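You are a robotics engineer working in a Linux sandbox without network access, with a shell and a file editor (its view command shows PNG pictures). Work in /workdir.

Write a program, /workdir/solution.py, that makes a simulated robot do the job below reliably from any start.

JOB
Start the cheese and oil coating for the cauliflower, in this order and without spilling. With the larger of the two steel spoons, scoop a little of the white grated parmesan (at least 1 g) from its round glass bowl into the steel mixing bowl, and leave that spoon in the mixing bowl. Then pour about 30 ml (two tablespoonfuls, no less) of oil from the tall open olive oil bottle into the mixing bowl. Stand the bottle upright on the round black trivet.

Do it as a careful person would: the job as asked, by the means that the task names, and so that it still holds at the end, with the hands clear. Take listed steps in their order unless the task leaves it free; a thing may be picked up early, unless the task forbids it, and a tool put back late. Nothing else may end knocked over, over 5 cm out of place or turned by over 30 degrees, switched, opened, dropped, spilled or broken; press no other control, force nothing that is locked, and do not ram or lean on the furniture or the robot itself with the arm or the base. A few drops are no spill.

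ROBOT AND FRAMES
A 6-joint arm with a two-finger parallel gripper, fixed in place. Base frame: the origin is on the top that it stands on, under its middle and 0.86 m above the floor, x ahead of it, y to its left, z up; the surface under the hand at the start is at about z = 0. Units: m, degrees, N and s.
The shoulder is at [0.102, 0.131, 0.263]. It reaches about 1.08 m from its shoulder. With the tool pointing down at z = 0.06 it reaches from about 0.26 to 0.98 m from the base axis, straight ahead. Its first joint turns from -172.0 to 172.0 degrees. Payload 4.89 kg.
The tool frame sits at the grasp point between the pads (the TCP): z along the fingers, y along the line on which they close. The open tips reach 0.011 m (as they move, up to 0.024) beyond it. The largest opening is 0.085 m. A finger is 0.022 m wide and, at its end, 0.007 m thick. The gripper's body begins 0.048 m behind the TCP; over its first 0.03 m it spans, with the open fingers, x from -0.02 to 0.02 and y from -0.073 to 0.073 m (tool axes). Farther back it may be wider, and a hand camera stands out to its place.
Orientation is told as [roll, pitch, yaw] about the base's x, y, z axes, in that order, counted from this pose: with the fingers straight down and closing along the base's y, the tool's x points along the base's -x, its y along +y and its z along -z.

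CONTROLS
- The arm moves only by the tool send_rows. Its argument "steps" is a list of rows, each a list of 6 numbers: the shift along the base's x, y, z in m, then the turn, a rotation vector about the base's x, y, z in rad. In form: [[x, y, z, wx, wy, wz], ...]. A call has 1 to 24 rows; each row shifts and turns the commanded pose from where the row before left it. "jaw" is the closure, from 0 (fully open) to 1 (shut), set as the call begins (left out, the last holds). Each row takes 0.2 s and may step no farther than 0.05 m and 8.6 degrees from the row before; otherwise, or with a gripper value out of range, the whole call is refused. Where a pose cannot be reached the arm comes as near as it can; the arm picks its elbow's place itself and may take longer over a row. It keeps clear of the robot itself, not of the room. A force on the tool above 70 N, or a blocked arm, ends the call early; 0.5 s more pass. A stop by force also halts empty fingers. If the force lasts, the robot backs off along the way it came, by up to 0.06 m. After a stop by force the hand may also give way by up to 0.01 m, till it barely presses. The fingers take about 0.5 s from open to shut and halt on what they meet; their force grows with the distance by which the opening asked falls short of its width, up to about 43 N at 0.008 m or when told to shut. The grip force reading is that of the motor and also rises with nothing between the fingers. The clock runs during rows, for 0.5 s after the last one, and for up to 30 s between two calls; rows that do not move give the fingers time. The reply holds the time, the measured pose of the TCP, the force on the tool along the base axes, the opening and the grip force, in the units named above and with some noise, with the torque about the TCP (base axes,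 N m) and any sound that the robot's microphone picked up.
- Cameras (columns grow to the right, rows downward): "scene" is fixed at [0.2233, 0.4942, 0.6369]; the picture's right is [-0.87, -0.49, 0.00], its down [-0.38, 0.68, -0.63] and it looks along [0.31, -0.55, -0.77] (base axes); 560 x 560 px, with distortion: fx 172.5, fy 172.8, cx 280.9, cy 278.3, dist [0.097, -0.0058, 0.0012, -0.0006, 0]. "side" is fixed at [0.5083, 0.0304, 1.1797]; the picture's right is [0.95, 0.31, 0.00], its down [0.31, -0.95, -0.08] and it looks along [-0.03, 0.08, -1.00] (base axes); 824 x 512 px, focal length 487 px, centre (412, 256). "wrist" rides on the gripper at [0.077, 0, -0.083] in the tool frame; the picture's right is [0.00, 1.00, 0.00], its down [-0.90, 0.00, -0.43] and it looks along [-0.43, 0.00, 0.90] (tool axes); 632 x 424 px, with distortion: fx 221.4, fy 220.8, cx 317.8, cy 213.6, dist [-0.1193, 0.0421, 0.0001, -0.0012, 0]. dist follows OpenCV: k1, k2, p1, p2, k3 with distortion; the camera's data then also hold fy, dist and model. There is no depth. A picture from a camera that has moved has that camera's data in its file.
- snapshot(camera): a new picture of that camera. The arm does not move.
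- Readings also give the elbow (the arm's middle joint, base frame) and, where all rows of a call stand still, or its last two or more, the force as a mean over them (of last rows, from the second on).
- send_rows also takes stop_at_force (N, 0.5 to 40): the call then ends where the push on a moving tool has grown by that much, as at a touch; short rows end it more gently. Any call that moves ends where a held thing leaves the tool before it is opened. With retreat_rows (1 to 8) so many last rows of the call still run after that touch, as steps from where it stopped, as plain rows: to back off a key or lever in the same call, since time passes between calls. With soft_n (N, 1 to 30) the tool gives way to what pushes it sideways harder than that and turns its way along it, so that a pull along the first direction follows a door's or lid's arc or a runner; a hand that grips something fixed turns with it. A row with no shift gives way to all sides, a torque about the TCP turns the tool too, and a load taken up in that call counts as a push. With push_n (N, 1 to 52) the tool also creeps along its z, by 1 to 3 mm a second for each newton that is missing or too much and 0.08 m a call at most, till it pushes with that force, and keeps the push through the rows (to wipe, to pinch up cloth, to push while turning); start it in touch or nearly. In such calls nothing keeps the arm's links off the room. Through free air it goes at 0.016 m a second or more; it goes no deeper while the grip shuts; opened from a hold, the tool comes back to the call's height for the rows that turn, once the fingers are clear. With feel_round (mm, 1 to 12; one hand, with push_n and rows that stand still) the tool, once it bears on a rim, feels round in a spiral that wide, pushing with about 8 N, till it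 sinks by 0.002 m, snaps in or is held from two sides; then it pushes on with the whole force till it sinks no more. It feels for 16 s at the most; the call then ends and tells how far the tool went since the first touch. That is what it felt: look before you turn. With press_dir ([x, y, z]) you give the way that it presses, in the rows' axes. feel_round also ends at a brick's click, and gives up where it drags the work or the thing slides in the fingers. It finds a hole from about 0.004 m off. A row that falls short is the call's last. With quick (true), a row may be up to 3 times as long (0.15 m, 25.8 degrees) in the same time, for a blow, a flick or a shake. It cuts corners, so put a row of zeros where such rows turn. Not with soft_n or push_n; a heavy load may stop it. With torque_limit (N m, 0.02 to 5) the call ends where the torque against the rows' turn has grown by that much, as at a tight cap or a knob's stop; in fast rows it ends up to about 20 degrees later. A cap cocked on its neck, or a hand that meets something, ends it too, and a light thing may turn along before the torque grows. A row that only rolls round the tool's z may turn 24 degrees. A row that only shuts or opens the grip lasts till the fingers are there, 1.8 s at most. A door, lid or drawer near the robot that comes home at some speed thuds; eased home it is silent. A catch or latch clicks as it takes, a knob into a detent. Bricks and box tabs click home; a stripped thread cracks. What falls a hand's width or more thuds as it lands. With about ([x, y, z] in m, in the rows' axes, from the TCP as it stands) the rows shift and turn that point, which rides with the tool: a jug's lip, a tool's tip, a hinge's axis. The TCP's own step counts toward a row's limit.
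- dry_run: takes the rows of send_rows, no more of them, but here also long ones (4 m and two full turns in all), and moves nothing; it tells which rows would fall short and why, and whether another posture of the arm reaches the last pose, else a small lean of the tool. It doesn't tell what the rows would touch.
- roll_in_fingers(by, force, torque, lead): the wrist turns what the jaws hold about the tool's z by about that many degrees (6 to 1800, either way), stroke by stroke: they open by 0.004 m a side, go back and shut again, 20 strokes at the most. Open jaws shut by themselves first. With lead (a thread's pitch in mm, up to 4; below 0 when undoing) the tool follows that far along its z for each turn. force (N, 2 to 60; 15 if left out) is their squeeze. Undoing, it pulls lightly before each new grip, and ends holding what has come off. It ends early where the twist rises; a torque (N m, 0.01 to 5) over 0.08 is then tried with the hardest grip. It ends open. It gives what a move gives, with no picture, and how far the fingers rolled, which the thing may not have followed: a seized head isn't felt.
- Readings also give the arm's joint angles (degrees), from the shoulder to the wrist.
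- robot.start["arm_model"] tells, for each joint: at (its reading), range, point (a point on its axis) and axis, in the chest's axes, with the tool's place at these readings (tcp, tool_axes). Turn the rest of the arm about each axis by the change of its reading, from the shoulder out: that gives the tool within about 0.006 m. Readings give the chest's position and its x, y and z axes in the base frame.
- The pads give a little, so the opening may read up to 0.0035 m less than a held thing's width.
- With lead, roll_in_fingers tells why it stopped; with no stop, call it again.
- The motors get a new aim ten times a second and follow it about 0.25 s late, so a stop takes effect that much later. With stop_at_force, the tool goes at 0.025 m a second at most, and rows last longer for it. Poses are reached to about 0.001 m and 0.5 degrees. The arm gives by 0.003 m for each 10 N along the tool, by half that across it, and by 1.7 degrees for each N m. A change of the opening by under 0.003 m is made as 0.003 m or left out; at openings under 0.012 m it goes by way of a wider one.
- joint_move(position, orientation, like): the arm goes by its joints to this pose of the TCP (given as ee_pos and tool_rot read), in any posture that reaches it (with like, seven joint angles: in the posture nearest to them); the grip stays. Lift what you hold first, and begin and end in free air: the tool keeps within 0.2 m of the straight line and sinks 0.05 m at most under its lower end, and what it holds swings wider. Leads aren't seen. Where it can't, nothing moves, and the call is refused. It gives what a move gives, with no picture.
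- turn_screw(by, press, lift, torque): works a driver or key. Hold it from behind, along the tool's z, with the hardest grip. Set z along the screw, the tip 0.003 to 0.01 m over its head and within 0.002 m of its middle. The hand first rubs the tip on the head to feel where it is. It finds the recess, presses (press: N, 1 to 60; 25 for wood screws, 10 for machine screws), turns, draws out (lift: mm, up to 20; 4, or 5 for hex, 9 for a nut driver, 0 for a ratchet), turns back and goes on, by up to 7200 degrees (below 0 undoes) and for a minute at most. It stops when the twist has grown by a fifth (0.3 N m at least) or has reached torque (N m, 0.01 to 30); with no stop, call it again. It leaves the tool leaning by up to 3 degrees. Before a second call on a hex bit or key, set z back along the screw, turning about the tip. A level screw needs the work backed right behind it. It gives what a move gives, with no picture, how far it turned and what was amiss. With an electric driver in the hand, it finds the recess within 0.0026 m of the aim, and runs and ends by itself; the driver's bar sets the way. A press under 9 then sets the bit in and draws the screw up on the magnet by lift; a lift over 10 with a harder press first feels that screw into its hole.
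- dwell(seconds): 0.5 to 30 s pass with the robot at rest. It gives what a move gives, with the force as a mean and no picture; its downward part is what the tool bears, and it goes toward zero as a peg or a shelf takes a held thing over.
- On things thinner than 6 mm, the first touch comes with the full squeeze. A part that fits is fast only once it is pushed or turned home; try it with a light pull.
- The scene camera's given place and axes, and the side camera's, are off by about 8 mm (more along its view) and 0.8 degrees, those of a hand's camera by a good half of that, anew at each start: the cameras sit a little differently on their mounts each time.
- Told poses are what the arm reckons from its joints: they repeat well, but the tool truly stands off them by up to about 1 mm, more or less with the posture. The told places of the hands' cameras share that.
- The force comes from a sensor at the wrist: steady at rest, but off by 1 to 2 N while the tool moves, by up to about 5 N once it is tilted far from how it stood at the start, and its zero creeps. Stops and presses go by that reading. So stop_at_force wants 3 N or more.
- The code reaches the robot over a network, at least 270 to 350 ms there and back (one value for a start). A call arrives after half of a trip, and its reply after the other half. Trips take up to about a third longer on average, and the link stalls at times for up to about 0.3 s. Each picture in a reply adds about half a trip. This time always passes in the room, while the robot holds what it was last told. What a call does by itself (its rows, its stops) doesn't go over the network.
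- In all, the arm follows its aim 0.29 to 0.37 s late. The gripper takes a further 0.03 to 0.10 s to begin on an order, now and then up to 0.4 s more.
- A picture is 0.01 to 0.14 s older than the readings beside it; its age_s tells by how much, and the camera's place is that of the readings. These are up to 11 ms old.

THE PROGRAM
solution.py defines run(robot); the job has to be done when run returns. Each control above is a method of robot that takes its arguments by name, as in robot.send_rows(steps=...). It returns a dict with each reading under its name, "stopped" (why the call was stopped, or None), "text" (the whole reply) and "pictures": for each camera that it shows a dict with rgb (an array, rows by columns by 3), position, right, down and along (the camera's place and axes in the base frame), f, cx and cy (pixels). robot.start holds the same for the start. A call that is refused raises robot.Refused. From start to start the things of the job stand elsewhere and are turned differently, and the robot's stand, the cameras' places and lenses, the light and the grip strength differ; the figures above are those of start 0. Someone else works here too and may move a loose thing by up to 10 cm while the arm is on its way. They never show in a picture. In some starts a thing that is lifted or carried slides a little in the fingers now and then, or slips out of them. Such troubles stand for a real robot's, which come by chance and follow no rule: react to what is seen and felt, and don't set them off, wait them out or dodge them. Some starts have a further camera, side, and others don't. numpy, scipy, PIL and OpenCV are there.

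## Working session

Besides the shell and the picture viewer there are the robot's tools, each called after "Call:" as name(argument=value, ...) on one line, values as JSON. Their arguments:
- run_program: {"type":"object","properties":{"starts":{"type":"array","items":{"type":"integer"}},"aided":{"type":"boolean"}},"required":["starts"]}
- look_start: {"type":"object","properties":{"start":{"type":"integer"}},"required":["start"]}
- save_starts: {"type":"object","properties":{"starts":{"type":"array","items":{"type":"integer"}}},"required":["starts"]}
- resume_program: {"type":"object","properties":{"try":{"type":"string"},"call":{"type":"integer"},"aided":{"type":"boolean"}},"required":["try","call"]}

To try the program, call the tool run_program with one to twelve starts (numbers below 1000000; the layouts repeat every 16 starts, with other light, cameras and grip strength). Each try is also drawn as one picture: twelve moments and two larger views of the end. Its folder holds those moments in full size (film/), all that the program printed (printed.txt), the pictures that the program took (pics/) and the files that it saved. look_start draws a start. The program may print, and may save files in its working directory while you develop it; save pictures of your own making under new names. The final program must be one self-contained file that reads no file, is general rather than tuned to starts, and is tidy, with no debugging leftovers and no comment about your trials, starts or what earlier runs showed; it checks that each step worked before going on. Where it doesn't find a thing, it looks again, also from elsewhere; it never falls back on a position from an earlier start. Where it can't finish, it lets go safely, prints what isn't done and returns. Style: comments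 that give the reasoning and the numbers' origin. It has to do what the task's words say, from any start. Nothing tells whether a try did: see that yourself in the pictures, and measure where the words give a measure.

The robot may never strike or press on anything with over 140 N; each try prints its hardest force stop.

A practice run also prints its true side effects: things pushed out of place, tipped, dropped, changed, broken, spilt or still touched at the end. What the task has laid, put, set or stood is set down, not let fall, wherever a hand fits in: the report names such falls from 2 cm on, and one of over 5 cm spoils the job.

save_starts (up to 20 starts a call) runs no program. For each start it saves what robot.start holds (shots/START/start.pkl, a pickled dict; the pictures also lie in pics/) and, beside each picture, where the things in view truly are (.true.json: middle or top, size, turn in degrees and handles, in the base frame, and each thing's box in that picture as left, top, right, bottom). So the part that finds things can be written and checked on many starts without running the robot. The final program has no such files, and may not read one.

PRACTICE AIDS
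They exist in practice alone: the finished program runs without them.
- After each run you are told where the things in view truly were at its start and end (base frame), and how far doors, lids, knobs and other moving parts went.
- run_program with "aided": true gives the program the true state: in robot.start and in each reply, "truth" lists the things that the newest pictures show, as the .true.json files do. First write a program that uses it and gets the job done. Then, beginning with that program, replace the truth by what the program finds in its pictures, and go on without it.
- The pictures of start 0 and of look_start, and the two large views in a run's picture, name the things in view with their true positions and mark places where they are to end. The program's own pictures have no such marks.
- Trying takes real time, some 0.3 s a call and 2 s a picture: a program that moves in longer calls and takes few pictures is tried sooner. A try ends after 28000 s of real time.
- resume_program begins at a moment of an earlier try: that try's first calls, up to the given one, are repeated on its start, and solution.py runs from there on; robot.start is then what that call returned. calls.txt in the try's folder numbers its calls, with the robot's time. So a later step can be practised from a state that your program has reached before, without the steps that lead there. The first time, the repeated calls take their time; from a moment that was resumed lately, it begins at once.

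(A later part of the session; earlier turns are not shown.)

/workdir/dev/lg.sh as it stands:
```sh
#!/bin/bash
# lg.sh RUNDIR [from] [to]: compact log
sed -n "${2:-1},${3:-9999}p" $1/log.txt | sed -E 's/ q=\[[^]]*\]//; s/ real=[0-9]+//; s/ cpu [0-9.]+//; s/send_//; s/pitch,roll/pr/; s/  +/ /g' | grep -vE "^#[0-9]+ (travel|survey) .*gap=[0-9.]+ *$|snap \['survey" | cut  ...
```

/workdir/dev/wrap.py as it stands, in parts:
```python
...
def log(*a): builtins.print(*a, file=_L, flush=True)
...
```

Call:
run_program(starts=[256,257,258,259,260,261,262,263,264,265,266,267], aided=true)

```text
start 256: the program ran to its end; ended at 289 s after 157 calls; force stops 0; side effects: none; picture: runs/020_start256/film.png
truly, at the start (base frame, m): spoon middle [0.63, -0.067, 0.009], turned -167.0 degrees; parmesan bowl middle [0.193, 0.34, 0.022], turned 0.0 degrees; small mixing bowl middle [0.411, -0.087, 0.039], turned -88.0 degrees; olive oil bottle middle [0.868, -0.128, 0.144], turned -15.0 degrees; trivet middle [0.65, 0.171, 0.009], turned -89.0 degrees; seasoning dish middle [0.468, 0.132, 0.012], turned -1.0 degrees; garlic dish middle [0.587, 0.326, 0.012], turned -3.0 degrees; pepper dish middle [0.348, 0.138, 0.012], turned 0.0 degrees; glass oil cup middle [0.451, 0.328, 0.022], turned 0.0 degrees; teaspoon middle [0.83, 0.125, 0.007], turned 4.0 degrees
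truly, at the end (base frame, m): spoon middle [0.42, -0.132, 0.059], turned 99.0 degrees; parmesan bowl middle [0.193, 0.34, 0.022], turned 0.0 degrees; small mixing bowl middle [0.411, -0.087, 0.039], turned -88.0 degrees; olive oil bottle middle [0.643, 0.167, 0.162], turned 17.0 degrees; trivet middle [0.65, 0.171, 0.009], turned -89.0 degrees; seasoning dish middle [0.468, 0.132, 0.012], turned -1.0 degrees; pepper dish middle [0.348, 0.138, 0.012], turned 0.0 degrees; garlic dish middle [0.587, 0.326, 0.012], turned -3.0 degrees; glass oil cup middle [0.451, 0.328, 0.022], turned 0.0 degrees; salt dish middle [0.24, 0.14, 0.012], turned -1.0 degrees; butter bowl middle [0.319, 0.33, 0.021], turned 0.0 degrees; teaspoon middle [0.83, 0.125, 0.007], turned 4.0 degrees; lid middle [0.86, -0.05, 0.01], turned 0.0 degrees

start 257: the program ran to its end; ended at 185 s after 103 calls; force stops 0; side effects: something was spilt; picture: runs/020_start257/film.png
truly, at the start (base frame, m): spoon middle [0.375, -0.484, 0.009], turned -54.0 degrees; parmesan bowl middle [0.377, 0.103, 0.022], turned -45.0 degrees; small mixing bowl middle [0.21, -0.305, 0.039], turned -33.0 degrees; olive oil bottle middle [0.658, -0.671, 0.144], turned -125.0 degrees; trivet middle [0.532, -0.329, 0.009], turned -46.0 degrees; seasoning dish middle [0.424, -0.238, 0.012], turned -46.0 degrees
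truly, at the end (base frame, m): spoon middle [0.375, -0.483, 0.009], turned -54.0 degrees; parmesan bowl middle [0.377, 0.103, 0.022], turned -45.0 degrees; small mixing bowl middle [0.21, -0.305, 0.039], turned -33.0 degrees; olive oil bottle middle [0.658, -0.671, 0.144], turned -125.0 degrees; trivet middle [0.532, -0.329, 0.009], turned -46.0 degrees; seasoning dish middle [0.424, -0.238, 0.012], turned -46.0 degrees; lid middle [0.573, -0.643, 0.01], turned -45.0 degrees; pepper dish middle [0.344, -0.149, 0.012], turned -45.0 degrees; teaspoon middle [0.675, -0.499, 0.007], turned -41.0 degrees; garlic dish middle [0.645, -0.184, 0.012], turned -48.0 degrees; salt dish middle [0.269, -0.071, 0.012], turned -46.0 degrees; glass oil cup middle [0.551, -0.087, 0.022], turned -45.0 degrees
truly, parts that move: dial turns from 0 (shut) to 355 (open) degrees: 0 at the start, 0 to 0 on the way, 0 at the end
Stopped: no pose of the arm has room for the next move. Not done: cheese into the bowl, spoon left in the bowl, oil into the bowl, bottle on the trivet.

start 258: the program ran to its end; ended at 238 s after 124 calls; force stops 1, the hardest at 82 N; side effects: none; picture: runs/020_start258/film.png
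truly, at the start (base frame, m): spoon middle [0.544, -0.626, 0.009], turned -9.0 degrees; parmesan bowl middle [0.624, -0.003, 0.022], turned -45.0 degrees; small mixing bowl middle [0.457, -0.372, 0.039], turned 106.0 degrees; olive oil bottle middle [0.781, -0.69, 0.144], turned 121.0 degrees; trivet middle [0.779, -0.429, 0.009], turned 46.0 degrees
truly, at the end (base frame, m): spoon middle [0.483, -0.405, 0.057], turned 128.0 degrees; parmesan bowl middle [0.624, -0.003, 0.022], turned -45.0 degrees; small mixing bowl middle [0.457, -0.372, 0.039], turned 106.0 degrees; olive oil bottle middle [0.766, -0.671, 0.144], turned 120.0 degrees; trivet middle [0.779, -0.429, 0.009], turned 46.0 degrees; lid middle [0.821, -0.749, 0.01], turned -45.0 degrees; teaspoon middle [0.923, -0.604, 0.007], turned -41.0 degrees; seasoning dish middle [0.672, -0.344, 0.012], turned -46.0 degrees; whisk middle [1.093, -0.625, 0.023], turned 47.0 degrees; garlic dish middle [0.893, -0.29, 0.012], turned -47.0 degrees
Trying again: the fingers shut to 0 mm, which is not the spoon
Trying again: the held thing slipped out of the fingers
Stopped: the arm did not arrive (it fell short). Not done: oil into the bowl, bottle on the trivet.

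start 259: the program ran to its end; ended at 290 s after 151 calls; force stops 0; side effects: none; picture: runs/020_start259/film.png
truly, at the start (base frame, m): spoon middle [0.908, -0.067, 0.009], turned -124.0 degrees; parmesan bowl middle [0.493, 0.39, 0.022], turned 0.0 degrees; small mixing bowl middle [0.658, -0.027, 0.039], turned -74.0 degrees; olive oil bottle middle [1.06, 0.032, 0.144], turned 116.0 degrees; trivet middle [0.916, 0.211, 0.009], turned -99.0 degrees; salt dish middle [0.54, 0.19, 0.012], turned -1.0 degrees; pepper dish middle [0.648, 0.188, 0.012], turned 0.0 degrees; seasoning dish middle [0.768, 0.182, 0.012], turned -1.0 degrees
truly, at the end (base frame, m): spoon middle [0.696, -0.006, 0.058], turned -157.0 degrees; parmesan bowl middle [0.493, 0.39, 0.022], turned 0.0 degrees; small mixing bowl middle [0.658, -0.027, 0.039], turned -74.0 degrees; olive oil bottle middle [0.905, 0.209, 0.162], turned 105.0 degrees; trivet middle [0.916, 0.211, 0.009], turned -99.0 degrees; seasoning dish middle [0.768, 0.182, 0.012], turned -1.0 degrees; pepper dish middle [0.648, 0.188, 0.012], turned 0.0 degrees; glass oil cup middle [0.751, 0.378, 0.022], turned 0.0 degrees; garlic dish middle [0.887, 0.376, 0.012], turned -3.0 degrees; butter pat middle [0.635, 0.382, 0.016]; butter bowl middle [0.619, 0.38, 0.021], turned 0.0 degrees; butter pat middle [0.607, 0.369, 0.011]; butter pat middle [0.611, 0.404, 0.022]; salt dish middle [0.54, 0.19, 0.012], turned -1.0 degrees; teaspoon middle [1.13, 0.175, 0.007], turned 4.0 degrees; lid middle [1.16, 0.0, 0.01], turned 0.0 degrees
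truly, parts that move: dial turns from 0 (shut) to 355 (open) degrees: 0 at the start, 0 to 0 on the way, 0 at the end

start 260: the program ran to its end; ended at 590 s after 304 calls; force stops 0; side effects: none; picture: runs/020_start260/film.png
truly, at the start (base frame, m): spoon middle [0.585, -0.069, 0.009], turned 131.0 degrees; parmesan bowl middle [0.193, 0.34, 0.022], turned 0.0 degrees; small mixing bowl middle [0.368, -0.121, 0.039], turned 150.0 degrees; olive oil bottle middle [0.847, 0.051, 0.144], turned -124.0 degrees; trivet middle [0.66, 0.19, 0.009], turned 0.0 degrees
truly, at the end (base frame, m): spoon middle [0.336, -0.15, 0.058], turned 48.0 degrees; parmesan bowl middle [0.193, 0.34, 0.022], turned 0.0 degrees; small mixing bowl middle [0.368, -0.121, 0.039], turned 150.0 degrees; olive oil bottle middle [0.661, 0.19, 0.162], turned -74.0 degrees; trivet middle [0.66, 0.19, 0.009], turned 0.0 degrees; seasoning dish middle [0.468, 0.132, 0.012], turned -1.0 degrees; garlic dish middle [0.587, 0.326, 0.012], turned -3.0 degrees; pepper dish middle [0.348, 0.138, 0.012], turned 0.0 degrees; glass oil cup middle [0.451, 0.328, 0.022], turned 0.0 degrees; butter pat middle [0.335, 0.332, 0.016]; teaspoon middle [0.83, 0.125, 0.007], turned 4.0 degrees; butter bowl middle [0.319, 0.33, 0.021], turned 0.0 degrees; butter pat middle [0.307, 0.319, 0.011]; salt dish middle [0.24, 0.14, 0.012], turned -1.0 degrees; butter pat middle [0.311, 0.354, 0.022]; lid middle [0.86, -0.05, 0.01], turned 0.0 degrees
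truly, parts that move: dial turns from 0 (shut) to 355 (open) degrees: 0 at the start, 0 to 0 on the way, 0 at the end
Trying again: the fingers shut to 0 mm, which is not the spoon
Trying again: the spoon sits badly in the fingers
Trying again: the bottle has slid in the fingers

start 261: the program ran to its end; ended at 574 s after 325 calls; force stops 0; side effects: none; picture: runs/020_start261/film.png
truly, at the start (base frame, m): spoon middle [0.684, -0.072, 0.009], turned -80.0 degrees; parmesan bowl middle [0.193, 0.34, 0.022], turned 0.0 degrees; small mixing bowl middle [0.384, -0.039, 0.039], turned 8.0 degrees; olive oil bottle middle [0.853, 0.034, 0.144], turned 14.0 degrees; trivet middle [0.66, 0.19, 0.009], turned 0.0 degrees
truly, at the end (base frame, m): spoon middle [0.369, -0.081, 0.058], turned 60.0 degrees; parmesan bowl middle [0.188, 0.343, 0.022], turned 0.0 degrees; small mixing bowl middle [0.384, -0.039, 0.039], turned 8.0 degrees; olive oil bottle middle [0.663, 0.192, 0.162], turned 14.0 degrees; trivet middle [0.66, 0.19, 0.009], turned 0.0 degrees; seasoning dish middle [0.468, 0.132, 0.012], turned -1.0 degrees; pepper dish middle [0.348, 0.138, 0.012], turned 0.0 degrees; glass oil cup middle [0.451, 0.328, 0.022], turned 0.0 degrees; garlic dish middle [0.587, 0.326, 0.012], turned -3.0 degrees; salt dish middle [0.243, 0.117, 0.012], turned -1.0 degrees; butter pat middle [0.309, 0.364, 0.016]; butter bowl middle [0.293, 0.359, 0.021], turned 10.0 degrees; butter pat middle [0.283, 0.346, 0.011]; butter pat middle [0.281, 0.381, 0.022]; teaspoon middle [0.83, 0.125, 0.007], turned 4.0 degrees; lid middle [0.86, -0.05, 0.01], turned 0.0 degrees
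truly, parts that move: dial turns from 0 (shut) to 355 (open) degrees: 0 at the start, 0 to 0 on the way, 0 at the end
Trying again: the held thing slipped out of the fingers
Trying again: the held thing slipped out of the fingers
Trying again: the held thing slipped out of the fingers
Trying again: the held thing slipped out of the fingers
Trying again: the held thing slipped out of the fingers

start 262: the program ran to its end; ended at 300 s after 161 calls; force stops 0; side effects: none; picture: runs/020_start262/film.png
truly, at the start (base frame, m): spoon middle [0.597, -0.006, 0.009], turned -119.0 degrees; parmesan bowl middle [0.193, 0.34, 0.022], turned 0.0 degrees; small mixing bowl middle [0.383, -0.104, 0.039], turned -71.0 degrees; olive oil bottle middle [0.845, 0.032, 0.144], turned -105.0 degrees; trivet middle [0.66, 0.19, 0.009], turned 0.0 degrees
truly, at the end (base frame, m): spoon middle [0.361, -0.144, 0.058], turned 63.0 degrees; parmesan bowl middle [0.193, 0.34, 0.022], turned 0.0 degrees; small mixing bowl middle [0.383, -0.104, 0.039], turned -71.0 degrees; olive oil bottle middle [0.661, 0.191, 0.162], turned -75.0 degrees; trivet middle [0.66, 0.19, 0.009], turned 0.0 degrees; seasoning dish middle [0.468, 0.132, 0.012], turned -1.0 degrees; garlic dish middle [0.587, 0.326, 0.012], turned -3.0 degrees; glass oil cup middle [0.451, 0.328, 0.022], turned 0.0 degrees; pepper dish middle [0.348, 0.138, 0.012], turned 0.0 degrees; butter pat middle [0.335, 0.332, 0.016]; butter bowl middle [0.319, 0.33, 0.021], turned 0.0 degrees; butter pat middle [0.307, 0.319, 0.011]; butter pat middle [0.311, 0.354, 0.022]; teaspoon middle [0.83, 0.125, 0.007], turned 4.0 degrees; salt dish middle [0.24, 0.14, 0.012], turned -1.0 degrees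; lid middle [0.86, -0.05, 0.01], turned 0.0 degrees

start 263: the program ran to its end; ended at 341 s after 197 calls; force stops 0; side effects: none; picture: runs/020_start263/film.png
truly, at the start (base frame, m): spoon middle [0.7, -0.605, 0.009], turned -97.0 degrees; parmesan bowl middle [0.66, -0.038, 0.022], turned -45.0 degrees; small mixing bowl middle [0.448, -0.487, 0.039], turned 83.0 degrees; olive oil bottle middle [0.79, -0.723, 0.144], turned 108.0 degrees; trivet middle [0.884, -0.473, 0.009], turned -45.0 degrees; salt dish middle [0.552, -0.212, 0.012], turned -46.0 degrees; pepper dish middle [0.627, -0.29, 0.012], turned -45.0 degrees
truly, at the end (base frame, m): spoon middle [0.469, -0.525, 0.057], turned 125.0 degrees; parmesan bowl middle [0.66, -0.038, 0.022], turned -45.0 degrees; small mixing bowl middle [0.448, -0.487, 0.039], turned 83.0 degrees; olive oil bottle middle [0.88, -0.468, 0.162], turned 150.0 degrees; trivet middle [0.884, -0.473, 0.009], turned -45.0 degrees; seasoning dish middle [0.707, -0.379, 0.012], turned -46.0 degrees; garlic dish middle [0.928, -0.325, 0.012], turned -47.0 degrees; glass oil cup middle [0.834, -0.228, 0.022], turned -45.0 degrees; pepper dish middle [0.627, -0.29, 0.012], turned -45.0 degrees; butter pat middle [0.755, -0.143, 0.016]; butter bowl middle [0.742, -0.133, 0.021], turned -45.0 degrees; butter pat middle [0.725, -0.133, 0.011]; butter pat middle [0.753, -0.11, 0.022]; salt dish middle [0.552, -0.212, 0.012], turned -46.0 degrees; teaspoon middle [0.958, -0.64, 0.007], turned -41.0 degrees; lid middle [0.856, -0.785, 0.01], turned -45.0 degrees
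truly, parts that move: dial turns from 0 (shut) to 355 (open) degrees: 0 at the start, 0 to 0 on the way, 0 at the end
Trying again: the bottle does not stand wholly on the trivet

start 264: the program ran to its end; ended at 294 s after 157 calls; force stops 0; side effects: none; picture: runs/020_start264/film.png
truly, at the start (base frame, m): spoon middle [0.885, -0.063, 0.009], turned 45.0 degrees; parmesan bowl middle [0.495, 0.321, 0.022], turned 180.0 degrees; small mixing bowl middle [0.664, -0.049, 0.039], turned 127.0 degrees; olive oil bottle middle [1.035, -0.063, 0.144], turned -114.0 degrees; trivet middle [0.948, 0.185, 0.009], turned -179.0 degrees; salt dish middle [0.54, 0.19, 0.012], turned -1.0 degrees; butter bowl middle [0.619, 0.38, 0.021], turned 0.0 degrees; butter pat middle [0.607, 0.369, 0.011]; butter pat middle [0.611, 0.404, 0.022]; butter pat middle [0.635, 0.382, 0.016]; pepper dish middle [0.648, 0.188, 0.012], turned 0.0 degrees; cauliflower middle [0.345, 0.376, 0.052], turned 0.0 degrees; glass oil cup middle [0.751, 0.378, 0.022], turned 0.0 degrees; seasoning dish middle [0.768, 0.182, 0.012], turned -1.0 degrees
truly, at the end (base frame, m): spoon middle [0.645, -0.088, 0.058], turned 58.0 degrees; parmesan bowl middle [0.495, 0.321, 0.022], turned 180.0 degrees; small mixing bowl middle [0.664, -0.049, 0.039], turned 127.0 degrees; olive oil bottle middle [0.947, 0.187, 0.162], turned -82.0 degrees; trivet middle [0.948, 0.185, 0.009], turned -179.0 degrees; seasoning dish middle [0.768, 0.182, 0.012], turned -1.0 degrees; pepper dish middle [0.648, 0.188, 0.012], turned 0.0 degrees; glass oil cup middle [0.751, 0.378, 0.022], turned 0.0 degrees; salt dish middle [0.54, 0.19, 0.012], turned -1.0 degrees; garlic dish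 middle [0.887, 0.376, 0.012], turned -3.0 degrees; butter pat middle [0.635, 0.382, 0.016]; butter bowl middle [0.619, 0.38, 0.021], turned 0.0 degrees; butter pat middle [0.607, 0.369, 0.011]; butter pat middle [0.611, 0.404, 0.022]; teaspoon middle [1.13, 0.175, 0.007], turned 4.0 degrees; lid middle [1.16, 0.0, 0.01], turned 0.0 degrees

start 265: the program ran to its end; ended at 304 s after 157 calls; force stops 0; side effects: none; picture: runs/020_start265/film.png
truly, at the start (base frame, m): spoon middle [0.648, -0.491, 0.009], turned -65.0 degrees; parmesan bowl middle [0.624, -0.003, 0.022], turned -45.0 degrees; small mixing bowl middle [0.468, -0.371, 0.039], turned 25.0 degrees; olive oil bottle middle [0.729, -0.735, 0.144], turned -122.0 degrees; trivet middle [0.849, -0.438, 0.009], turned -45.0 degrees; cauliflower middle [0.51, 0.092, 0.052], turned -45.0 degrees; butter pat middle [0.718, -0.075, 0.022]; butter bowl middle [0.706, -0.098, 0.021], turned -45.0 degrees; butter pat middle [0.69, -0.098, 0.011]; butter pat middle [0.719, -0.108, 0.016]; salt dish middle [0.517, -0.177, 0.012], turned -46.0 degrees; pepper dish middle [0.591, -0.255, 0.012], turned -45.0 degrees; oven glove middle [0.82, 0.129, 0.014], turned -43.0 degrees; glass oil cup middle [0.799, -0.193, 0.022], turned -45.0 degrees; dial middle [0.672, 0.318, 0.048], turned to 0.0 degrees (shut 0.0, open 355.0)
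truly, at the end (base frame, m): spoon middle [0.48, -0.411, 0.057], turned 110.0 degrees; parmesan bowl middle [0.624, -0.003, 0.022], turned -45.0 degrees; small mixing bowl middle [0.468, -0.37, 0.039], turned 25.0 degrees; olive oil bottle middle [0.857, -0.445, 0.162], turned -122.0 degrees; trivet middle [0.849, -0.438, 0.009], turned -45.0 degrees; seasoning dish middle [0.672, -0.344, 0.012], turned -46.0 degrees; garlic dish middle [0.893, -0.29, 0.012], turned -48.0 degrees; pepper dish middle [0.591, -0.255, 0.012], turned -45.0 degrees; glass oil cup middle [0.799, -0.193, 0.022], turned -45.0 degrees; butter pat middle [0.719, -0.108, 0.016]; butter bowl middle [0.706, -0.098, 0.021], turned -45.0 degrees; butter pat middle [0.69, -0.098, 0.011]; salt dish middle [0.517, -0.177, 0.012], turned -46.0 degrees; butter pat middle [0.718, -0.075, 0.022]; teaspoon middle [0.923, -0.605, 0.007], turned -41.0 degrees; lid middle [0.82, -0.75, 0.01], turned -45.0 degrees
truly, parts that move: dial turns from 0 (shut) to 355 (open) degrees: 0 at the start, 0 to 0 on the way, 0 at the end

start 266: the program ran to its end; ended at 292 s after 155 calls; force stops 0; side effects: none; picture: runs/020_start266/film.png
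truly, at the start (base frame, m): spoon middle [0.451, -0.52, 0.009], turned 20.0 degrees; parmesan bowl middle [0.377, 0.103, 0.022], turned -45.0 degrees; small mixing bowl middle [0.216, -0.286, 0.039], turned 167.0 degrees; olive oil bottle middle [0.637, -0.677, 0.144], turned 61.0 degrees; trivet middle [0.601, -0.332, 0.009], turned -45.0 degrees; lid middle [0.573, -0.643, 0.01], turned -45.0 degrees; seasoning dish middle [0.424, -0.238, 0.012], turned -46.0 degrees
truly, at the end (base frame, m): spoon middle [0.178, -0.305, 0.057], turned 25.0 degrees; parmesan bowl middle [0.377, 0.103, 0.022], turned -45.0 degrees; small mixing bowl middle [0.216, -0.286, 0.039], turned 167.0 degrees; olive oil bottle middle [0.593, -0.329, 0.162], turned 57.0 degrees; trivet middle [0.601, -0.332, 0.009], turned -45.0 degrees; seasoning dish middle [0.424, -0.238, 0.012], turned -46.0 degrees; garlic dish middle [0.645, -0.184, 0.012], turned -47.0 degrees; glass oil cup middle [0.551, -0.086, 0.022], turned -45.0 degrees; pepper dish middle [0.344, -0.149, 0.012], turned -45.0 degrees; butter pat middle [0.472, -0.002, 0.016]; butter bowl middle [0.459, 0.008, 0.021], turned -45.0 degrees; butter pat middle [0.442, 0.008, 0.011]; salt dish middle [0.269, -0.071, 0.012], turned -46.0 degrees; butter pat middle [0.47, 0.031, 0.022]; teaspoon middle [0.675, -0.498, 0.007], turned -41.0 degrees; lid middle [0.573, -0.643, 0.01], turned -45.0 degrees
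truly, parts that move: dial turns from 0 (shut) to 355 (open) degrees: 0 at the start, 0 to 0 on the way, 0 at the end

start 267: the program ran to its end; ended at 302 s after 162 calls; force stops 0; side effects: none; picture: runs/020_start267/film.png
truly, at the start (base frame, m): spoon middle [0.639, -0.529, 0.009], turned -123.0 degrees; parmesan bowl middle [0.66, -0.038, 0.022], turned -45.0 degrees; small mixing bowl middle [0.51, -0.398, 0.039], turned 73.0 degrees; olive oil bottle middle [0.727, -0.789, 0.144], turned -28.0 degrees; trivet middle [0.884, -0.474, 0.009], turned -45.0 degrees
truly, at the end (base frame, m): spoon middle [0.541, -0.451, 0.058], turned 165.0 degrees; parmesan bowl middle [0.66, -0.038, 0.022], turned -45.0 degrees; small mixing bowl middle [0.496, -0.448, 0.039], turned 74.0 degrees; olive oil bottle middle [0.885, -0.476, 0.162], turned -31.0 degrees; trivet middle [0.884, -0.474, 0.009], turned -45.0 degrees; seasoning dish middle [0.707, -0.38, 0.012], turned -46.0 degrees; garlic dish middle [0.928, -0.326, 0.012], turned -48.0 degrees; glass oil cup middle [0.834, -0.228, 0.022], turned -45.0 degrees; pepper dish middle [0.627, -0.29, 0.012], turned -45.0 degrees; butter pat middle [0.755, -0.143, 0.016]; butter bowl middle [0.741, -0.133, 0.021], turned -45.0 degrees; butter pat middle [0.725, -0.133, 0.011]; butter pat middle [0.753, -0.111, 0.022]; teaspoon middle [0.958, -0.64, 0.007], turned -41.0 degrees; salt dish middle [0.552, -0.212, 0.012], turned -46.0 degrees; lid middle [0.856, -0.785, 0.01], turned -45.0 degrees
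truly, parts that move: dial turns from 0 (shut) to 355 (open) degrees: 0 at the start, 0 to 0 on the way, 0 at the end
```

```bash
cd /workdir/dev; cat > sm.sh <<'EOF'
#!/bin/bash
# sm.sh RUN: cheese and oil summary
for d in ../runs/$1_start*; do echo -n "${d##*start}: "; awk '/heap_on/{h=$2} /GRAMS/{if($2>0.05)printf "%s ",$2} /CHEESE/{printf "[C %s] ",$2} /VOLUME/{v=v sprintf("%.0f,",$2)} /PORTION/{printf "(%s %s/%s) ",v,$3,$5; v=""; p=$7} /PRINT/{printf "! "} END{print "=> " p}' $d/log.txt; done
EOF
chmod +x sm.sh; ./sm.sh 020; ./lg.sh ../runs/020_start257 | tail -42
```

```text
256: 0.39 2.55 2.37 2.55 [C 2.55] (360,357,359,360,342,346,344, 15.5/20.0) (356,341,333, 2.1/16.8) (313,314,306, 27.5/15.2) => 45.2
257: 2.20 ! => 
258: ! 2.73 1.17 2.73 [C 2.73] ! ! => 
259: 1.87 3.76 3.98 [C 3.98] (378,375,378,380,366,368,367, 9.8/20.0) (342,339,341, 28.4/20.0) => 38.2
260: ! 3.12 1.72 1.17 [C 1.17] ! 1.43 0.33 0.73 [C 1.90] ! (365,364,365,366,354,354,358, 10.3/20.0) (0,326,329, 27.8/20.0) => 38.1
261: ! ! ! 0.21 0.73 0.83 1.57 2.37 0.55 [C 0.55] ! ! 0.33 0.47 0.94 2.37 1.30 2.37 [C 2.92] (388,390,391,391,388,385,386, 4.4/20.0) (361,363,362, 24.3/20.0) (355,354,354, 7.9/7.0) => 36.5
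262: 2.55 2.37 2.55 [C 2.55] (323,323,324,326,307,306,304, 17.6/20.0) (292,292,293, 14.5/15.3) (283,287,287, 7.3/4.4) => 39.4
263: 0.55 4.45 4.45 [C 4.45] (390,387,390,388,375,376,377, 11.9/20.0) (345,351,350, 27.3/19.6) ! => 39.2
264: 2.93 3.33 3.12 0.16 0.12 [C 3.01] (373,376,378,381,372,371,369, 7.3/20.0) (349,349,349, 21.3/20.0) (339,340,344, 8.1/7.1) => 36.7
265: 1.43 2.37 2.37 [C 2.37] (393,392,392,394,383,382,384, 9.8/20.0) (369,365,367, 17.3/20.0) (356,357,359, 8.0/8.2) => 35.0
266: 2.20 5.20 4.94 [C 4.94] (344,342,344,345,325,323,324, 20.5/20.0) (308,308,311, 13.5/13.1) (297,305,306, 5.2/4.0) => 39.2
267: 1.05 2.37 2.55 [C 2.55] (363,363,365,367,348,344,348, 18.3/20.0) (303,333,333, 15.5/14.8) (0,326,332, 3.1/4.0) => 36.9
 lying_spoons 0.43 [ 0.228 -0.278 0. ] err=[-147 206 0] yaw 162/-54.0 pr 0,0/0
#72 snap ['search_spoon', 'add_cheese']
#76 snap ['search_spoon', 'add_cheese']
 spoon_in_space 0.39 [ 0.374 -0.485 0. ] err=[-1 -1 0] yaw -54/-54.0 pr 0,0/0
 choose 0 room 0.222
#80 snap ['grasp_spoon', '<genexpr>']
 fit_spoon 0.43 [ 0.374 -0.484 0. ] err=[-1 0 0] yaw -54/-54.0 pr 0,0/0
#81 grasp_spoon 20 t=131.3 p=[0.3662, -0.4725, 0.0252] F=[-0.1, -0.5, 0.3] gap=0.0239 
#82 grip 2 t=132.8 p=[0.3662, -0.4725, 0.0253] F=[-0.11, -0.51, 0.56] gap=0.0087 
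#83 pick_spoon 9 t=135.6 p=[0.3667, -0.4729, 0.1254] F=[0.7, -0.7, -0.5] gap=0.0087 
#84 snap ['pick_spoon', 'add_cheese']
 held_spoon 0.52 [ 0.374 -0.485 0.1 ] err=[-2 -1 0] yaw -54/-54.0 pr 1,0/0
 heap_on 0.0
 GRAMS 0.00 off 2.0 mm 0.5 deg
 choose (80, 0) room 0.015
#88 snap ['locate', 'bring_over']
 find parmesan 0.31 [0.38 0.1 0. ] err=[ 3 -3 0] yaw 0/-45.0 pr 0,0/0
 held_spoon 0.51 [0.452 0.015 0.129] err=[1 1 0] yaw 35/36.0 pr 1,-0/1
 heap_on 0.0
 GRAMS 0.00 off 2.6 mm 1.7 deg
 find_cauliflower 0.69 [0.265 0.168 0. ] err=[ 3 -30 1] yaw 0/-45.0 pr 0,0/0
 choose (80, 0) room 0.014
#92 snap ['bring_over', 'scoop']
 held_spoon 0.38 [0.366 0.028 0.085] err=[0 1 0] yaw 80/81.0 pr 0,-0/1
 heap_on 0.0
 GRAMS 0.00 off 3.4 mm 1.9 deg
 fit_rim 0.53 [0.378 0.104 0. ] err=[1 1 0] yaw 0/-45.0 pr 0,0/0
#93 scoop 11 t=152.5 p=[0.3664, 0.0358, 0.1324] F=[-1.3, -3.0, 1.2] gap=0.0087 
#94 scoop 16 t=156.7 p=[0.3672, 0.0419, 0.0747] F=[0.3, -0.1, 0.1] gap=0.0087 
#95 scoop 16 t=160.9 p=[0.3627, 0.0141, 0.1109] F=[0.8, -1.1, 0.0] gap=0.0087 
#96 snap ['scoop', 'spoon_over']
 held_spoon 0.30 [0.365 0.03 0.087] err=[ 0 -1 1] yaw 81/81.0 pr -5,-0/2
 heap_on 0.026
 GRAMS 2.20 off 1.2 mm 3.6 deg
 choose (270, 0, 0, 10) room 0.040
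PRINT Stopped: no pose of the arm has room for the next move. Not done: cheese into the bowl, spoon left in the bowl, oil into the bowl, bottle on the
#97 still_holds 5 t=164.4 p=[0.3627, 0.0141, 0.1108] F=[0.77, -1.06, 0.14] gap=0.0087 
#100 lay_spoon 5 t=172.4 p=[0.4285, -0.5586, 0.1349] F=[0.1, -1.0, 0.8] gap=0.0087 
#101 lay_spoon 7 t=180.0 p=[0.3662, -0.4719, 0.0278] F=[0.4, -0.2, 0.3] gap=0.0087 
#102 grip 2 t=181.5 p=[0.3662, -0.4718, 0.0278] F=[0.31, -0.28, 0.57] gap=0.0243 
#103 give_up 11 t=184.7 p=[0.3626, -0.4674, 0.1324] F=[0.5, -1.1, 1.0] gap=0.0243 
mount [-2.2355 -0.6824 1.1741]
```

```bash
cd /workdir/dev; ./lg.sh ../runs/020_start257 | head -48 | cut -c1-120
```

```text
#1 snap ['__init__', '_init2']
 calibrate 487
 find mixing bowl 0.52 [0.056 0.027 0. ] err=[-154 332 0] yaw 0/-33.0 pr 0,0/0
 find parmesan 0.35 [0.378 0.105 0. ] err=[1 2 0] yaw 0/-45.0 pr 0,0/0
 find trivet 0.50 [ 0.534 -0.329 0. ] err=[2 0 0] yaw 0/-46.0 pr 0,0/0
 find bottle 1.04 [ 0.66 -0.672 0. ] err=[ 2 -1 0] yaw 55/-125.0 pr 0,0/0
 find_cauliflower 0.70 [0.263 0.182 0. ] err=[ 1 -16 1] yaw 0/-45.0 pr 0,0/0
#23 grip 2 t=49.1 p=[0.1712, -0.4694, 0.4298] F=[0.63, -0.41, 1.12] gap=0.0239 
#26 snap ['search_spoon', 'add_cheese']
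 lying_spoons 0.44 [ 0.627 -0.486 0. ] err=[252 -2 0] yaw 162/-54.0 pr 0,0/0
 lying_spoons 0.41 [ 0.105 -0.216 0. ] err=[-270 268 0] yaw 37/-54.0 pr 0,0/0
#29 snap ['search_spoon', 'add_cheese']
#32 snap ['search_spoon', 'add_cheese']
 spoon_in_space 0.06 [ 0.627 -0.486 -0. ] err=[253 0 -1] yaw 162/-54.0 pr 0,15/0
#33 DRY ['reaches', '<genexpr>'] would fall short: row 16, 17, 18, 19, 20, 21, 22, 23, 24 (row 16: the arm would meet th
#34 DRY ['reaches', '<genexpr>'] would fall short: row 16, 17, 18, 19, 20, 21, 22, 23, 24 (row 16: the arm would meet th
#35 DRY ['reaches', '<genexpr>'] would fall short: row 17, 18, 19, 20, 21, 22, 23, 24 (row 17: the arm would meet the ro
#36 DRY ['reaches', '<genexpr>'] would fall short: row 17, 18, 19, 20, 21, 22, 23, 24 (row 17: the arm would meet the ro
#37 DRY ['reaches', '<genexpr>'] would fall short: row 17, 18, 19, 20, 21, 22, 23, 24 (row 17: the arm would meet the ro
#38 DRY ['reaches', '<genexpr>'] would fall short: row 17, 18, 19, 20, 21, 22, 23, 24 (row 17: the arm would meet the ro
#39 DRY ['reaches', '<genexpr>'] would fall short: row 14, 15, 16, 17, 18, 19, 20, 21, 22, 23, 24 (row 14: the arm would
#40 DRY ['reaches', '<genexpr>'] would fall short: row 14, 15, 16, 17, 18, 19, 20, 21, 22, 23, 24 (row 14: the arm would
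#41 DRY ['reaches', '<genexpr>'] would fall short: row 14, 15, 16, 17, 18, 19, 20, 21, 22, 23, 24 (row 14: the arm would
#42 DRY ['reaches', '<genexpr>'] would fall short: row 16, 17, 18, 19, 20, 21, 22, 23, 24 (row 16: the arm would meet th
#43 DRY ['reaches', '<genexpr>'] would fall short: row 16, 17, 18, 19, 20, 21, 22, 23, 24 (row 16: the arm would meet th
#44 DRY ['reaches', '<genexpr>'] would fall short: row 17, 18, 19, 20, 21, 22, 23, 24 (row 17: the arm would meet the ro
#45 DRY ['reaches', '<genexpr>'] would fall short: row 14, 15, 16, 17, 18, 19, 20, 21, 22, 23, 24 (row 14: the arm would
#46 DRY ['reaches', '<genexpr>'] would fall short: row 14, 15, 16, 17, 18, 19, 20, 21, 22, 23, 24 (row 14: the arm would
#47 DRY ['reaches', '<genexpr>'] would fall short: row 14, 15, 16, 17, 18, 19, 20, 21, 22, 23, 24 (row 14: the arm would
#48 DRY ['reaches', '<genexpr>'] would fall short: row 16, 17, 18, 19, 20, 21, 22, 23, 24 (row 16: the arm would meet th
#49 DRY ['reaches', '<genexpr>'] would fall short: row 16, 17, 18, 19, 20, 21, 22, 23, 24 (row 16: the arm would meet th
#50 DRY ['reaches', '<genexpr>'] would fall short: row 15, 16, 17, 18, 19, 20, 21, 22, 23, 24 (row 15: the arm would mee
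#51 DRY ['reaches', '<genexpr>'] would fall short: row 16, 17, 18, 19, 20, 21, 22, 23, 24 (row 16: the arm would meet th
#52 DRY ['reaches', '<genexpr>'] would fall short: row 16, 17, 18, 19, 20, 21, 22, 23, 24 (row 16: the arm would meet th
#53 DRY ['reaches', '<genexpr>'] would fall short: row 16, 17, 18, 19, 20, 21, 22, 23, 24 (row 16: the arm would meet th
#54 DRY ['reaches', '<genexpr>'] would fall short: row 18, 19, 20, 21, 22, 23, 24 (row 18: the arm would meet the robot'
#55 DRY ['reaches', '<genexpr>'] would fall short: row 18, 19, 20, 21, 22, 23, 24 (row 18: the arm would meet the robot'
#56 DRY ['reaches', '<genexpr>'] would fall short: row 18, 19, 20, 21, 22, 23, 24 (row 18: the arm would meet the robot'
#59 snap ['search_spoon', 'add_cheese']
#60 DRY ['reaches', '<genexpr>'] would fall short: row 8, 9, 10, 11, 12 (row 8: the arm would meet the robot's body; sho
#61 DRY ['reaches', '<genexpr>'] would fall short: row 8, 9, 10, 11, 12 (row 8: the arm would meet the robot's body; sho
#62 DRY ['reaches', '<genexpr>'] would fall short: row 8, 9, 10, 11, 12 (row 8: the arm would meet the robot's body; sho
#65 snap ['search_spoon', 'add_cheese']
 spoon_in_space 0.10 [ 0.148 -0.238 0.044] err=[-228 242 43] yaw 37/-54.0 pr -22,17/0
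#68 snap ['search_spoon', 'add_cheese']
 lying_spoons 0.93 [ 0.375 -0.485 0. ] err=[ 0 -1 0] yaw -54/-54.0 pr 0,0/0
 lying_spoons 0.43 [ 0.228 -0.278 0. ] err=[-147 206 0] yaw 162/-54.0 pr 0,0/0
#72 snap ['search_spoon', 'add_cheese']
```

```bash
cd /workdir/dev; ./lg.sh ../runs/020_start258 | tail -32 | cut -c1-170; echo; ./lg.sh ../runs/020_start263 | grep -B16 "does not stand" | head -17 | cut -c1-140
```

```text
#88 snap ['locate', 'leave_in_bowl']
 find mixing bowl 0.57 [ 0.459 -0.371 0. ] err=[2 1 0] yaw 0/106.0 pr 0,0/0
 leaning_spoon 0.55 [ 0.486 -0.409 0.052] err=[0 0 2] yaw 128/128.0 pr 37,2/36
#89 grip 2 t=181.4 p=[0.4702, -0.3979, 0.1948] F=[0.48, 0.45, 1.05] gap=0.0852 
#92 change_posture joint t=188.7 p=[0.4476, -0.4291, 0.4704] F=[0.4, -0.2, 2.2] gap=0.0852 
#96 snap ['search_bottle', 'add_oil']
#100 snap ['search_bottle', 'add_oil']
#104 snap ['search_bottle', 'add_oil']
 find_bottle 0.95 [ 0.781 -0.69 0. ] err=[0 0 0] yaw 28/121.0 pr 0,0/0
 choose (270, 0, 0, 10) room 0.040
#108 snap ['take_bottle', 'add_oil']
 fit_bottle 0.64 [ 0.781 -0.691 0. ] err=[ 0 -1 0] yaw 30/121.0 pr 0,0/0
#111 snap ['take_bottle', 'add_oil']
 fit_bottle 0.58 [ 0.78 -0.689 0. ] err=[-1 1 0] yaw 31/121.0 pr 0,0/0
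#112 take_bottle 10 t=214.1 p=[0.7797, -0.6889, 0.1199] F=[1.0, -1.4, 1.9] gap=0.0852 
#113 grip 2 t=215.7 p=[0.7796, -0.6887, 0.1201] F=[0.74, -0.71, 2.51] gap=0.0612 
#114 take_bottle 6 t=217.8 p=[0.7801, -0.689, 0.1396] F=[1.1, -1.1, -4.6] gap=0.0612 
#115 snap ['check_bottle', 'take_bottle']
 held_bottle 0.46 [ 0.777 -0.686 0.02 ] err=[-1 1 1] yaw -59/121.0 pr 2,-0/0
#116 take_bottle 8 t=222.8 p=[0.7642, -0.6646, 0.2333] F=[0.6, -2.5, 3.3] gap=0.0364 stopped in row 8: the held thing left the tool; the commanded pos
PRINT Trying again: the held thing slipped out of the fingers
#117 still_holds 5 t=224.7 p=[0.7643, -0.6645, 0.2333] F=[0.35, -2.74, 4.71] gap=0.0364 
#118 snap ['add_oil', '_run_module_as_main']
 held_bottle 0.23 [ 0.764 -0.665 0.042] err=[-3 5 41] yaw -61/118.0 pr -0,-0/1
#119 set_down 5 t=228.5 p=[0.7808, -0.691, 0.2337] F=[-0.5, -1.8, 53.9] gap=0.0364 
PRINT Stopped: the arm did not arrive (it fell short). Not done: oil into the bowl, bottle on the trivet.
#120 still_holds 5 t=230.4 p=[0.7809, -0.691, 0.2337] F=[-0.5, -2.16, 53.56] gap=0.0364 
#121 set_down 4 t=231.9 p=[0.7815, -0.6924, 0.2337] F=[0.3, -0.6, 10.0] gap=0.0364 stopped in row 4: the force on the tool passed its limit at 82 N (t
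#122 give_up 18 t=233.4 p=[0.7821, -0.6929, 0.2334] F=[0.8, -1.8, 3.7] gap=0.0364 stopped in row 3: the force on the tool changed by as much as was as
#123 grip 2 t=235.0 p=[0.7822, -0.6927, 0.2329] F=[0.9, -1.25, 2.76] gap=0.0612 
#124 give_up 10 t=237.9 p=[0.7383, -0.6205, 0.2638] F=[1.2, -0.6, 2.6] gap=0.0612 
mount [-0.4062 -1.089 -4.4169]

#135 pour 18 t=248.7 p=[0.4427, -0.4809, 0.2596] F=[1.6, -1.5, -7.0] gap=0.0613 
 choose -29.877164056500945 room 0.153
#139 snap ['locate', 'set_on_trivet']
 find trivet 0.57 [ 0.881 -0.477 0. ] err=[-3 -4 0] yaw 0/-45.0 pr 0,0/0
#140 snap ['check_bottle', 'set_on_trivet']
 held_bottle 0.56 [ 0.652 -0.159 0.113] err=[-1 -1 -2] yaw 14/-166.0 pr 1,0/1
 choose -30.134073745318158 room 0.154
#144 set_down 7 t=263.3 p=[0.8809, -0.4766, 0.1626] F=[1.6, -0.7, -6.1] gap=0.0613 
#145 set_down 11 t=264.8 p=[0.8807, -0.4763, 0.1646] F=[1.2, -0.6, -1.2] gap=0.0613 stopped in row 4: the force on the tool changed by as mu
#146 grip 2 t=267.1 p=[0.8808, -0.4763, 0.1646] F=[1.8, -1.14, -0.52] gap=0.0853 
#147 grip 2 t=268.4 p=[0.8808, -0.4763, 0.1646] F=[1.87, -1.2, 0.03] gap=0.0853 
#148 back_off 10 t=271.2 p=[0.8082, -0.433, 0.1938] F=[2.0, -0.9, -0.2] gap=0.0853 
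#149 snap ['set_on_trivet', 'add_oil']
 fit_bottle 0.27 [ 0.883 -0.477 0.029] err=[-1 0 11] yaw -31/149.0 pr -0,0/0
#152 snap ['locate', 'set_on_trivet']
 find trivet 0.43 [ 0.881 -0.476 0. ] err=[-3 -3 0] yaw 0/-45.0 pr 0,0/0
PRINT Trying again: the bottle does not stand wholly on the trivet
```

```bash
cd /workdir/dev; for d in ../runs/0{15,17,18,19,20}_start*; do awk -v n=${d##*runs/} '/^#[0-9]+ grip .*gap=0.0(0[3-9]|1[0-3]|5[5-9]|6[0-6])/{match($0,/t=[0-9.]+/); tg=substr($0,RSTART+2,RLENGTH-2)} /left the tool/{match($0,/t=[0-9.]+/); t=substr($0,RSTART+2,RLENGTH-2); match($0,/p=\[[^]]*\]/); p=substr($0,RSTART+2,RLENGTH-2); split(p,a,","); match($0,/gap=[0-9.]+/); g=substr($0,RSTART+4,RLENGTH-4); out=out sprintf(" %s+%.0fs/z%.2f/%.0f",substr($2,1,6),t-tg,a[3],g*1000)} END{if(out)print n,out}' $d/log.txt; done; ./lg.sh ../runs/020_start260 | grep -B14 -A14 "has slid" | cut -c1-130
```

```text
017_start227  travel+14s/z0.20/0
017_start228  travel+7s/z0.16/0
018_start233  pick_s+2s/z0.12/0 pick_s+3s/z0.13/0
018_start236  pick_s+2s/z0.12/0
018_start239  travel+34s/z0.14/0 scoop+80s/z0.13/0
020_start258  take_b+7s/z0.23/36
020_start261  pick_s+2s/z0.08/0 pick_s+2s/z0.12/0 scoop+25s/z0.08/0 travel+66s/z0.11/0
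#206 take_bottle 8 t=412.7 p=[0.8218, 0.0686, 0.2294] F=[-0.4, 0.3, -6.3] gap=0.0616 
#207 snap ['check_bottle', 'take_bottle']
 held_bottle 0.69 [0.822 0.066 0.107] err=[-2 -1 -2] yaw -37/-125.0 pr 0,-0/0
#208 DRY ['reaches', '<genexpr>'] would fall short: row 14, 15, 16, 17, 18 (row 14: the arm would meet the robot's body; short by 
#209 DRY ['reaches', '<genexpr>'] would fall short: row 15, 16, 17, 18 (row 15: the arm would meet the robot's body; short by 0.01
#210 DRY ['reaches', '<genexpr>'] would fall short: row 16, 17, 18 (row 16: the arm would meet the robot's body; short by 0.008 m 
 choose (np.float64(-61.66229242663937), 1, 0) room 0.028
#215 snap ['locate', 'come_to_pour']
 find mixing bowl 0.48 [ 0.366 -0.119 0. ] err=[-2 2 0] yaw 0/150.0 pr 0,0/0
 choose (np.float64(-61.29374006742174), 1, 0) room 0.028
#219 pour_portions 18 t=434.1 p=[0.5157, -0.0349, 0.1643] F=[-1.6, 0.3, -5.3] gap=0.0612 
#220 snap ['check_bottle', 'pour_portions']
 held_bottle 0.60 [0.639 0.031 0.129] err=[ 2 3 -2] yaw -62/-151.0 pr 1,76/77
#221 pour 19 t=440.8 p=[0.3663, -0.1166, 0.2798] F=[-1.1, 1.2, -4.8] gap=0.0612 
PRINT Trying again: the bottle has slid in the fingers
#222 still_holds 5 t=442.9 p=[0.3663, -0.1169, 0.2795] F=[-1.31, 0.92, -4.75] gap=0.0612 
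#223 snap ['add_oil', '_run_module_as_main']
 held_bottle 0.64 [ 0.366 -0.118 0.136] err=[-1 1 -3] yaw -64/-151.0 pr 0,-0/0
#226 set_down 7 t=452.4 p=[0.8433, 0.0537, 0.1555] F=[-1.0, -0.3, -5.5] gap=0.0612 
#227 set_down 11 t=455.4 p=[0.8435, 0.0543, 0.1405] F=[-1.0, -0.9, -2.8] gap=0.0612 stopped in row 10: the force on the tool chang
#228 grip 2 t=457.0 p=[0.8435, 0.0543, 0.1404] F=[-0.68, -0.29, 0.88] gap=0.0852 
#229 grip 2 t=458.4 p=[0.8435, 0.0543, 0.1404] F=[-0.62, -0.2, 1.62] gap=0.0852 
#230 back_off 10 t=461.4 p=[0.775, 0.1021, 0.1709] F=[-0.9, -0.8, 1.1] gap=0.0852 
#234 snap ['search_bottle', 'add_oil']
#238 snap ['search_bottle', 'add_oil']
#242 snap ['search_bottle', 'add_oil']
 find_bottle 0.91 [0.846 0.051 0. ] err=[ 0 -1 0] yaw 54/-124.0 pr 0,0/0
 choose (270, 0, 0, 10) room 0.040
#246 snap ['take_bottle', 'add_oil']
```

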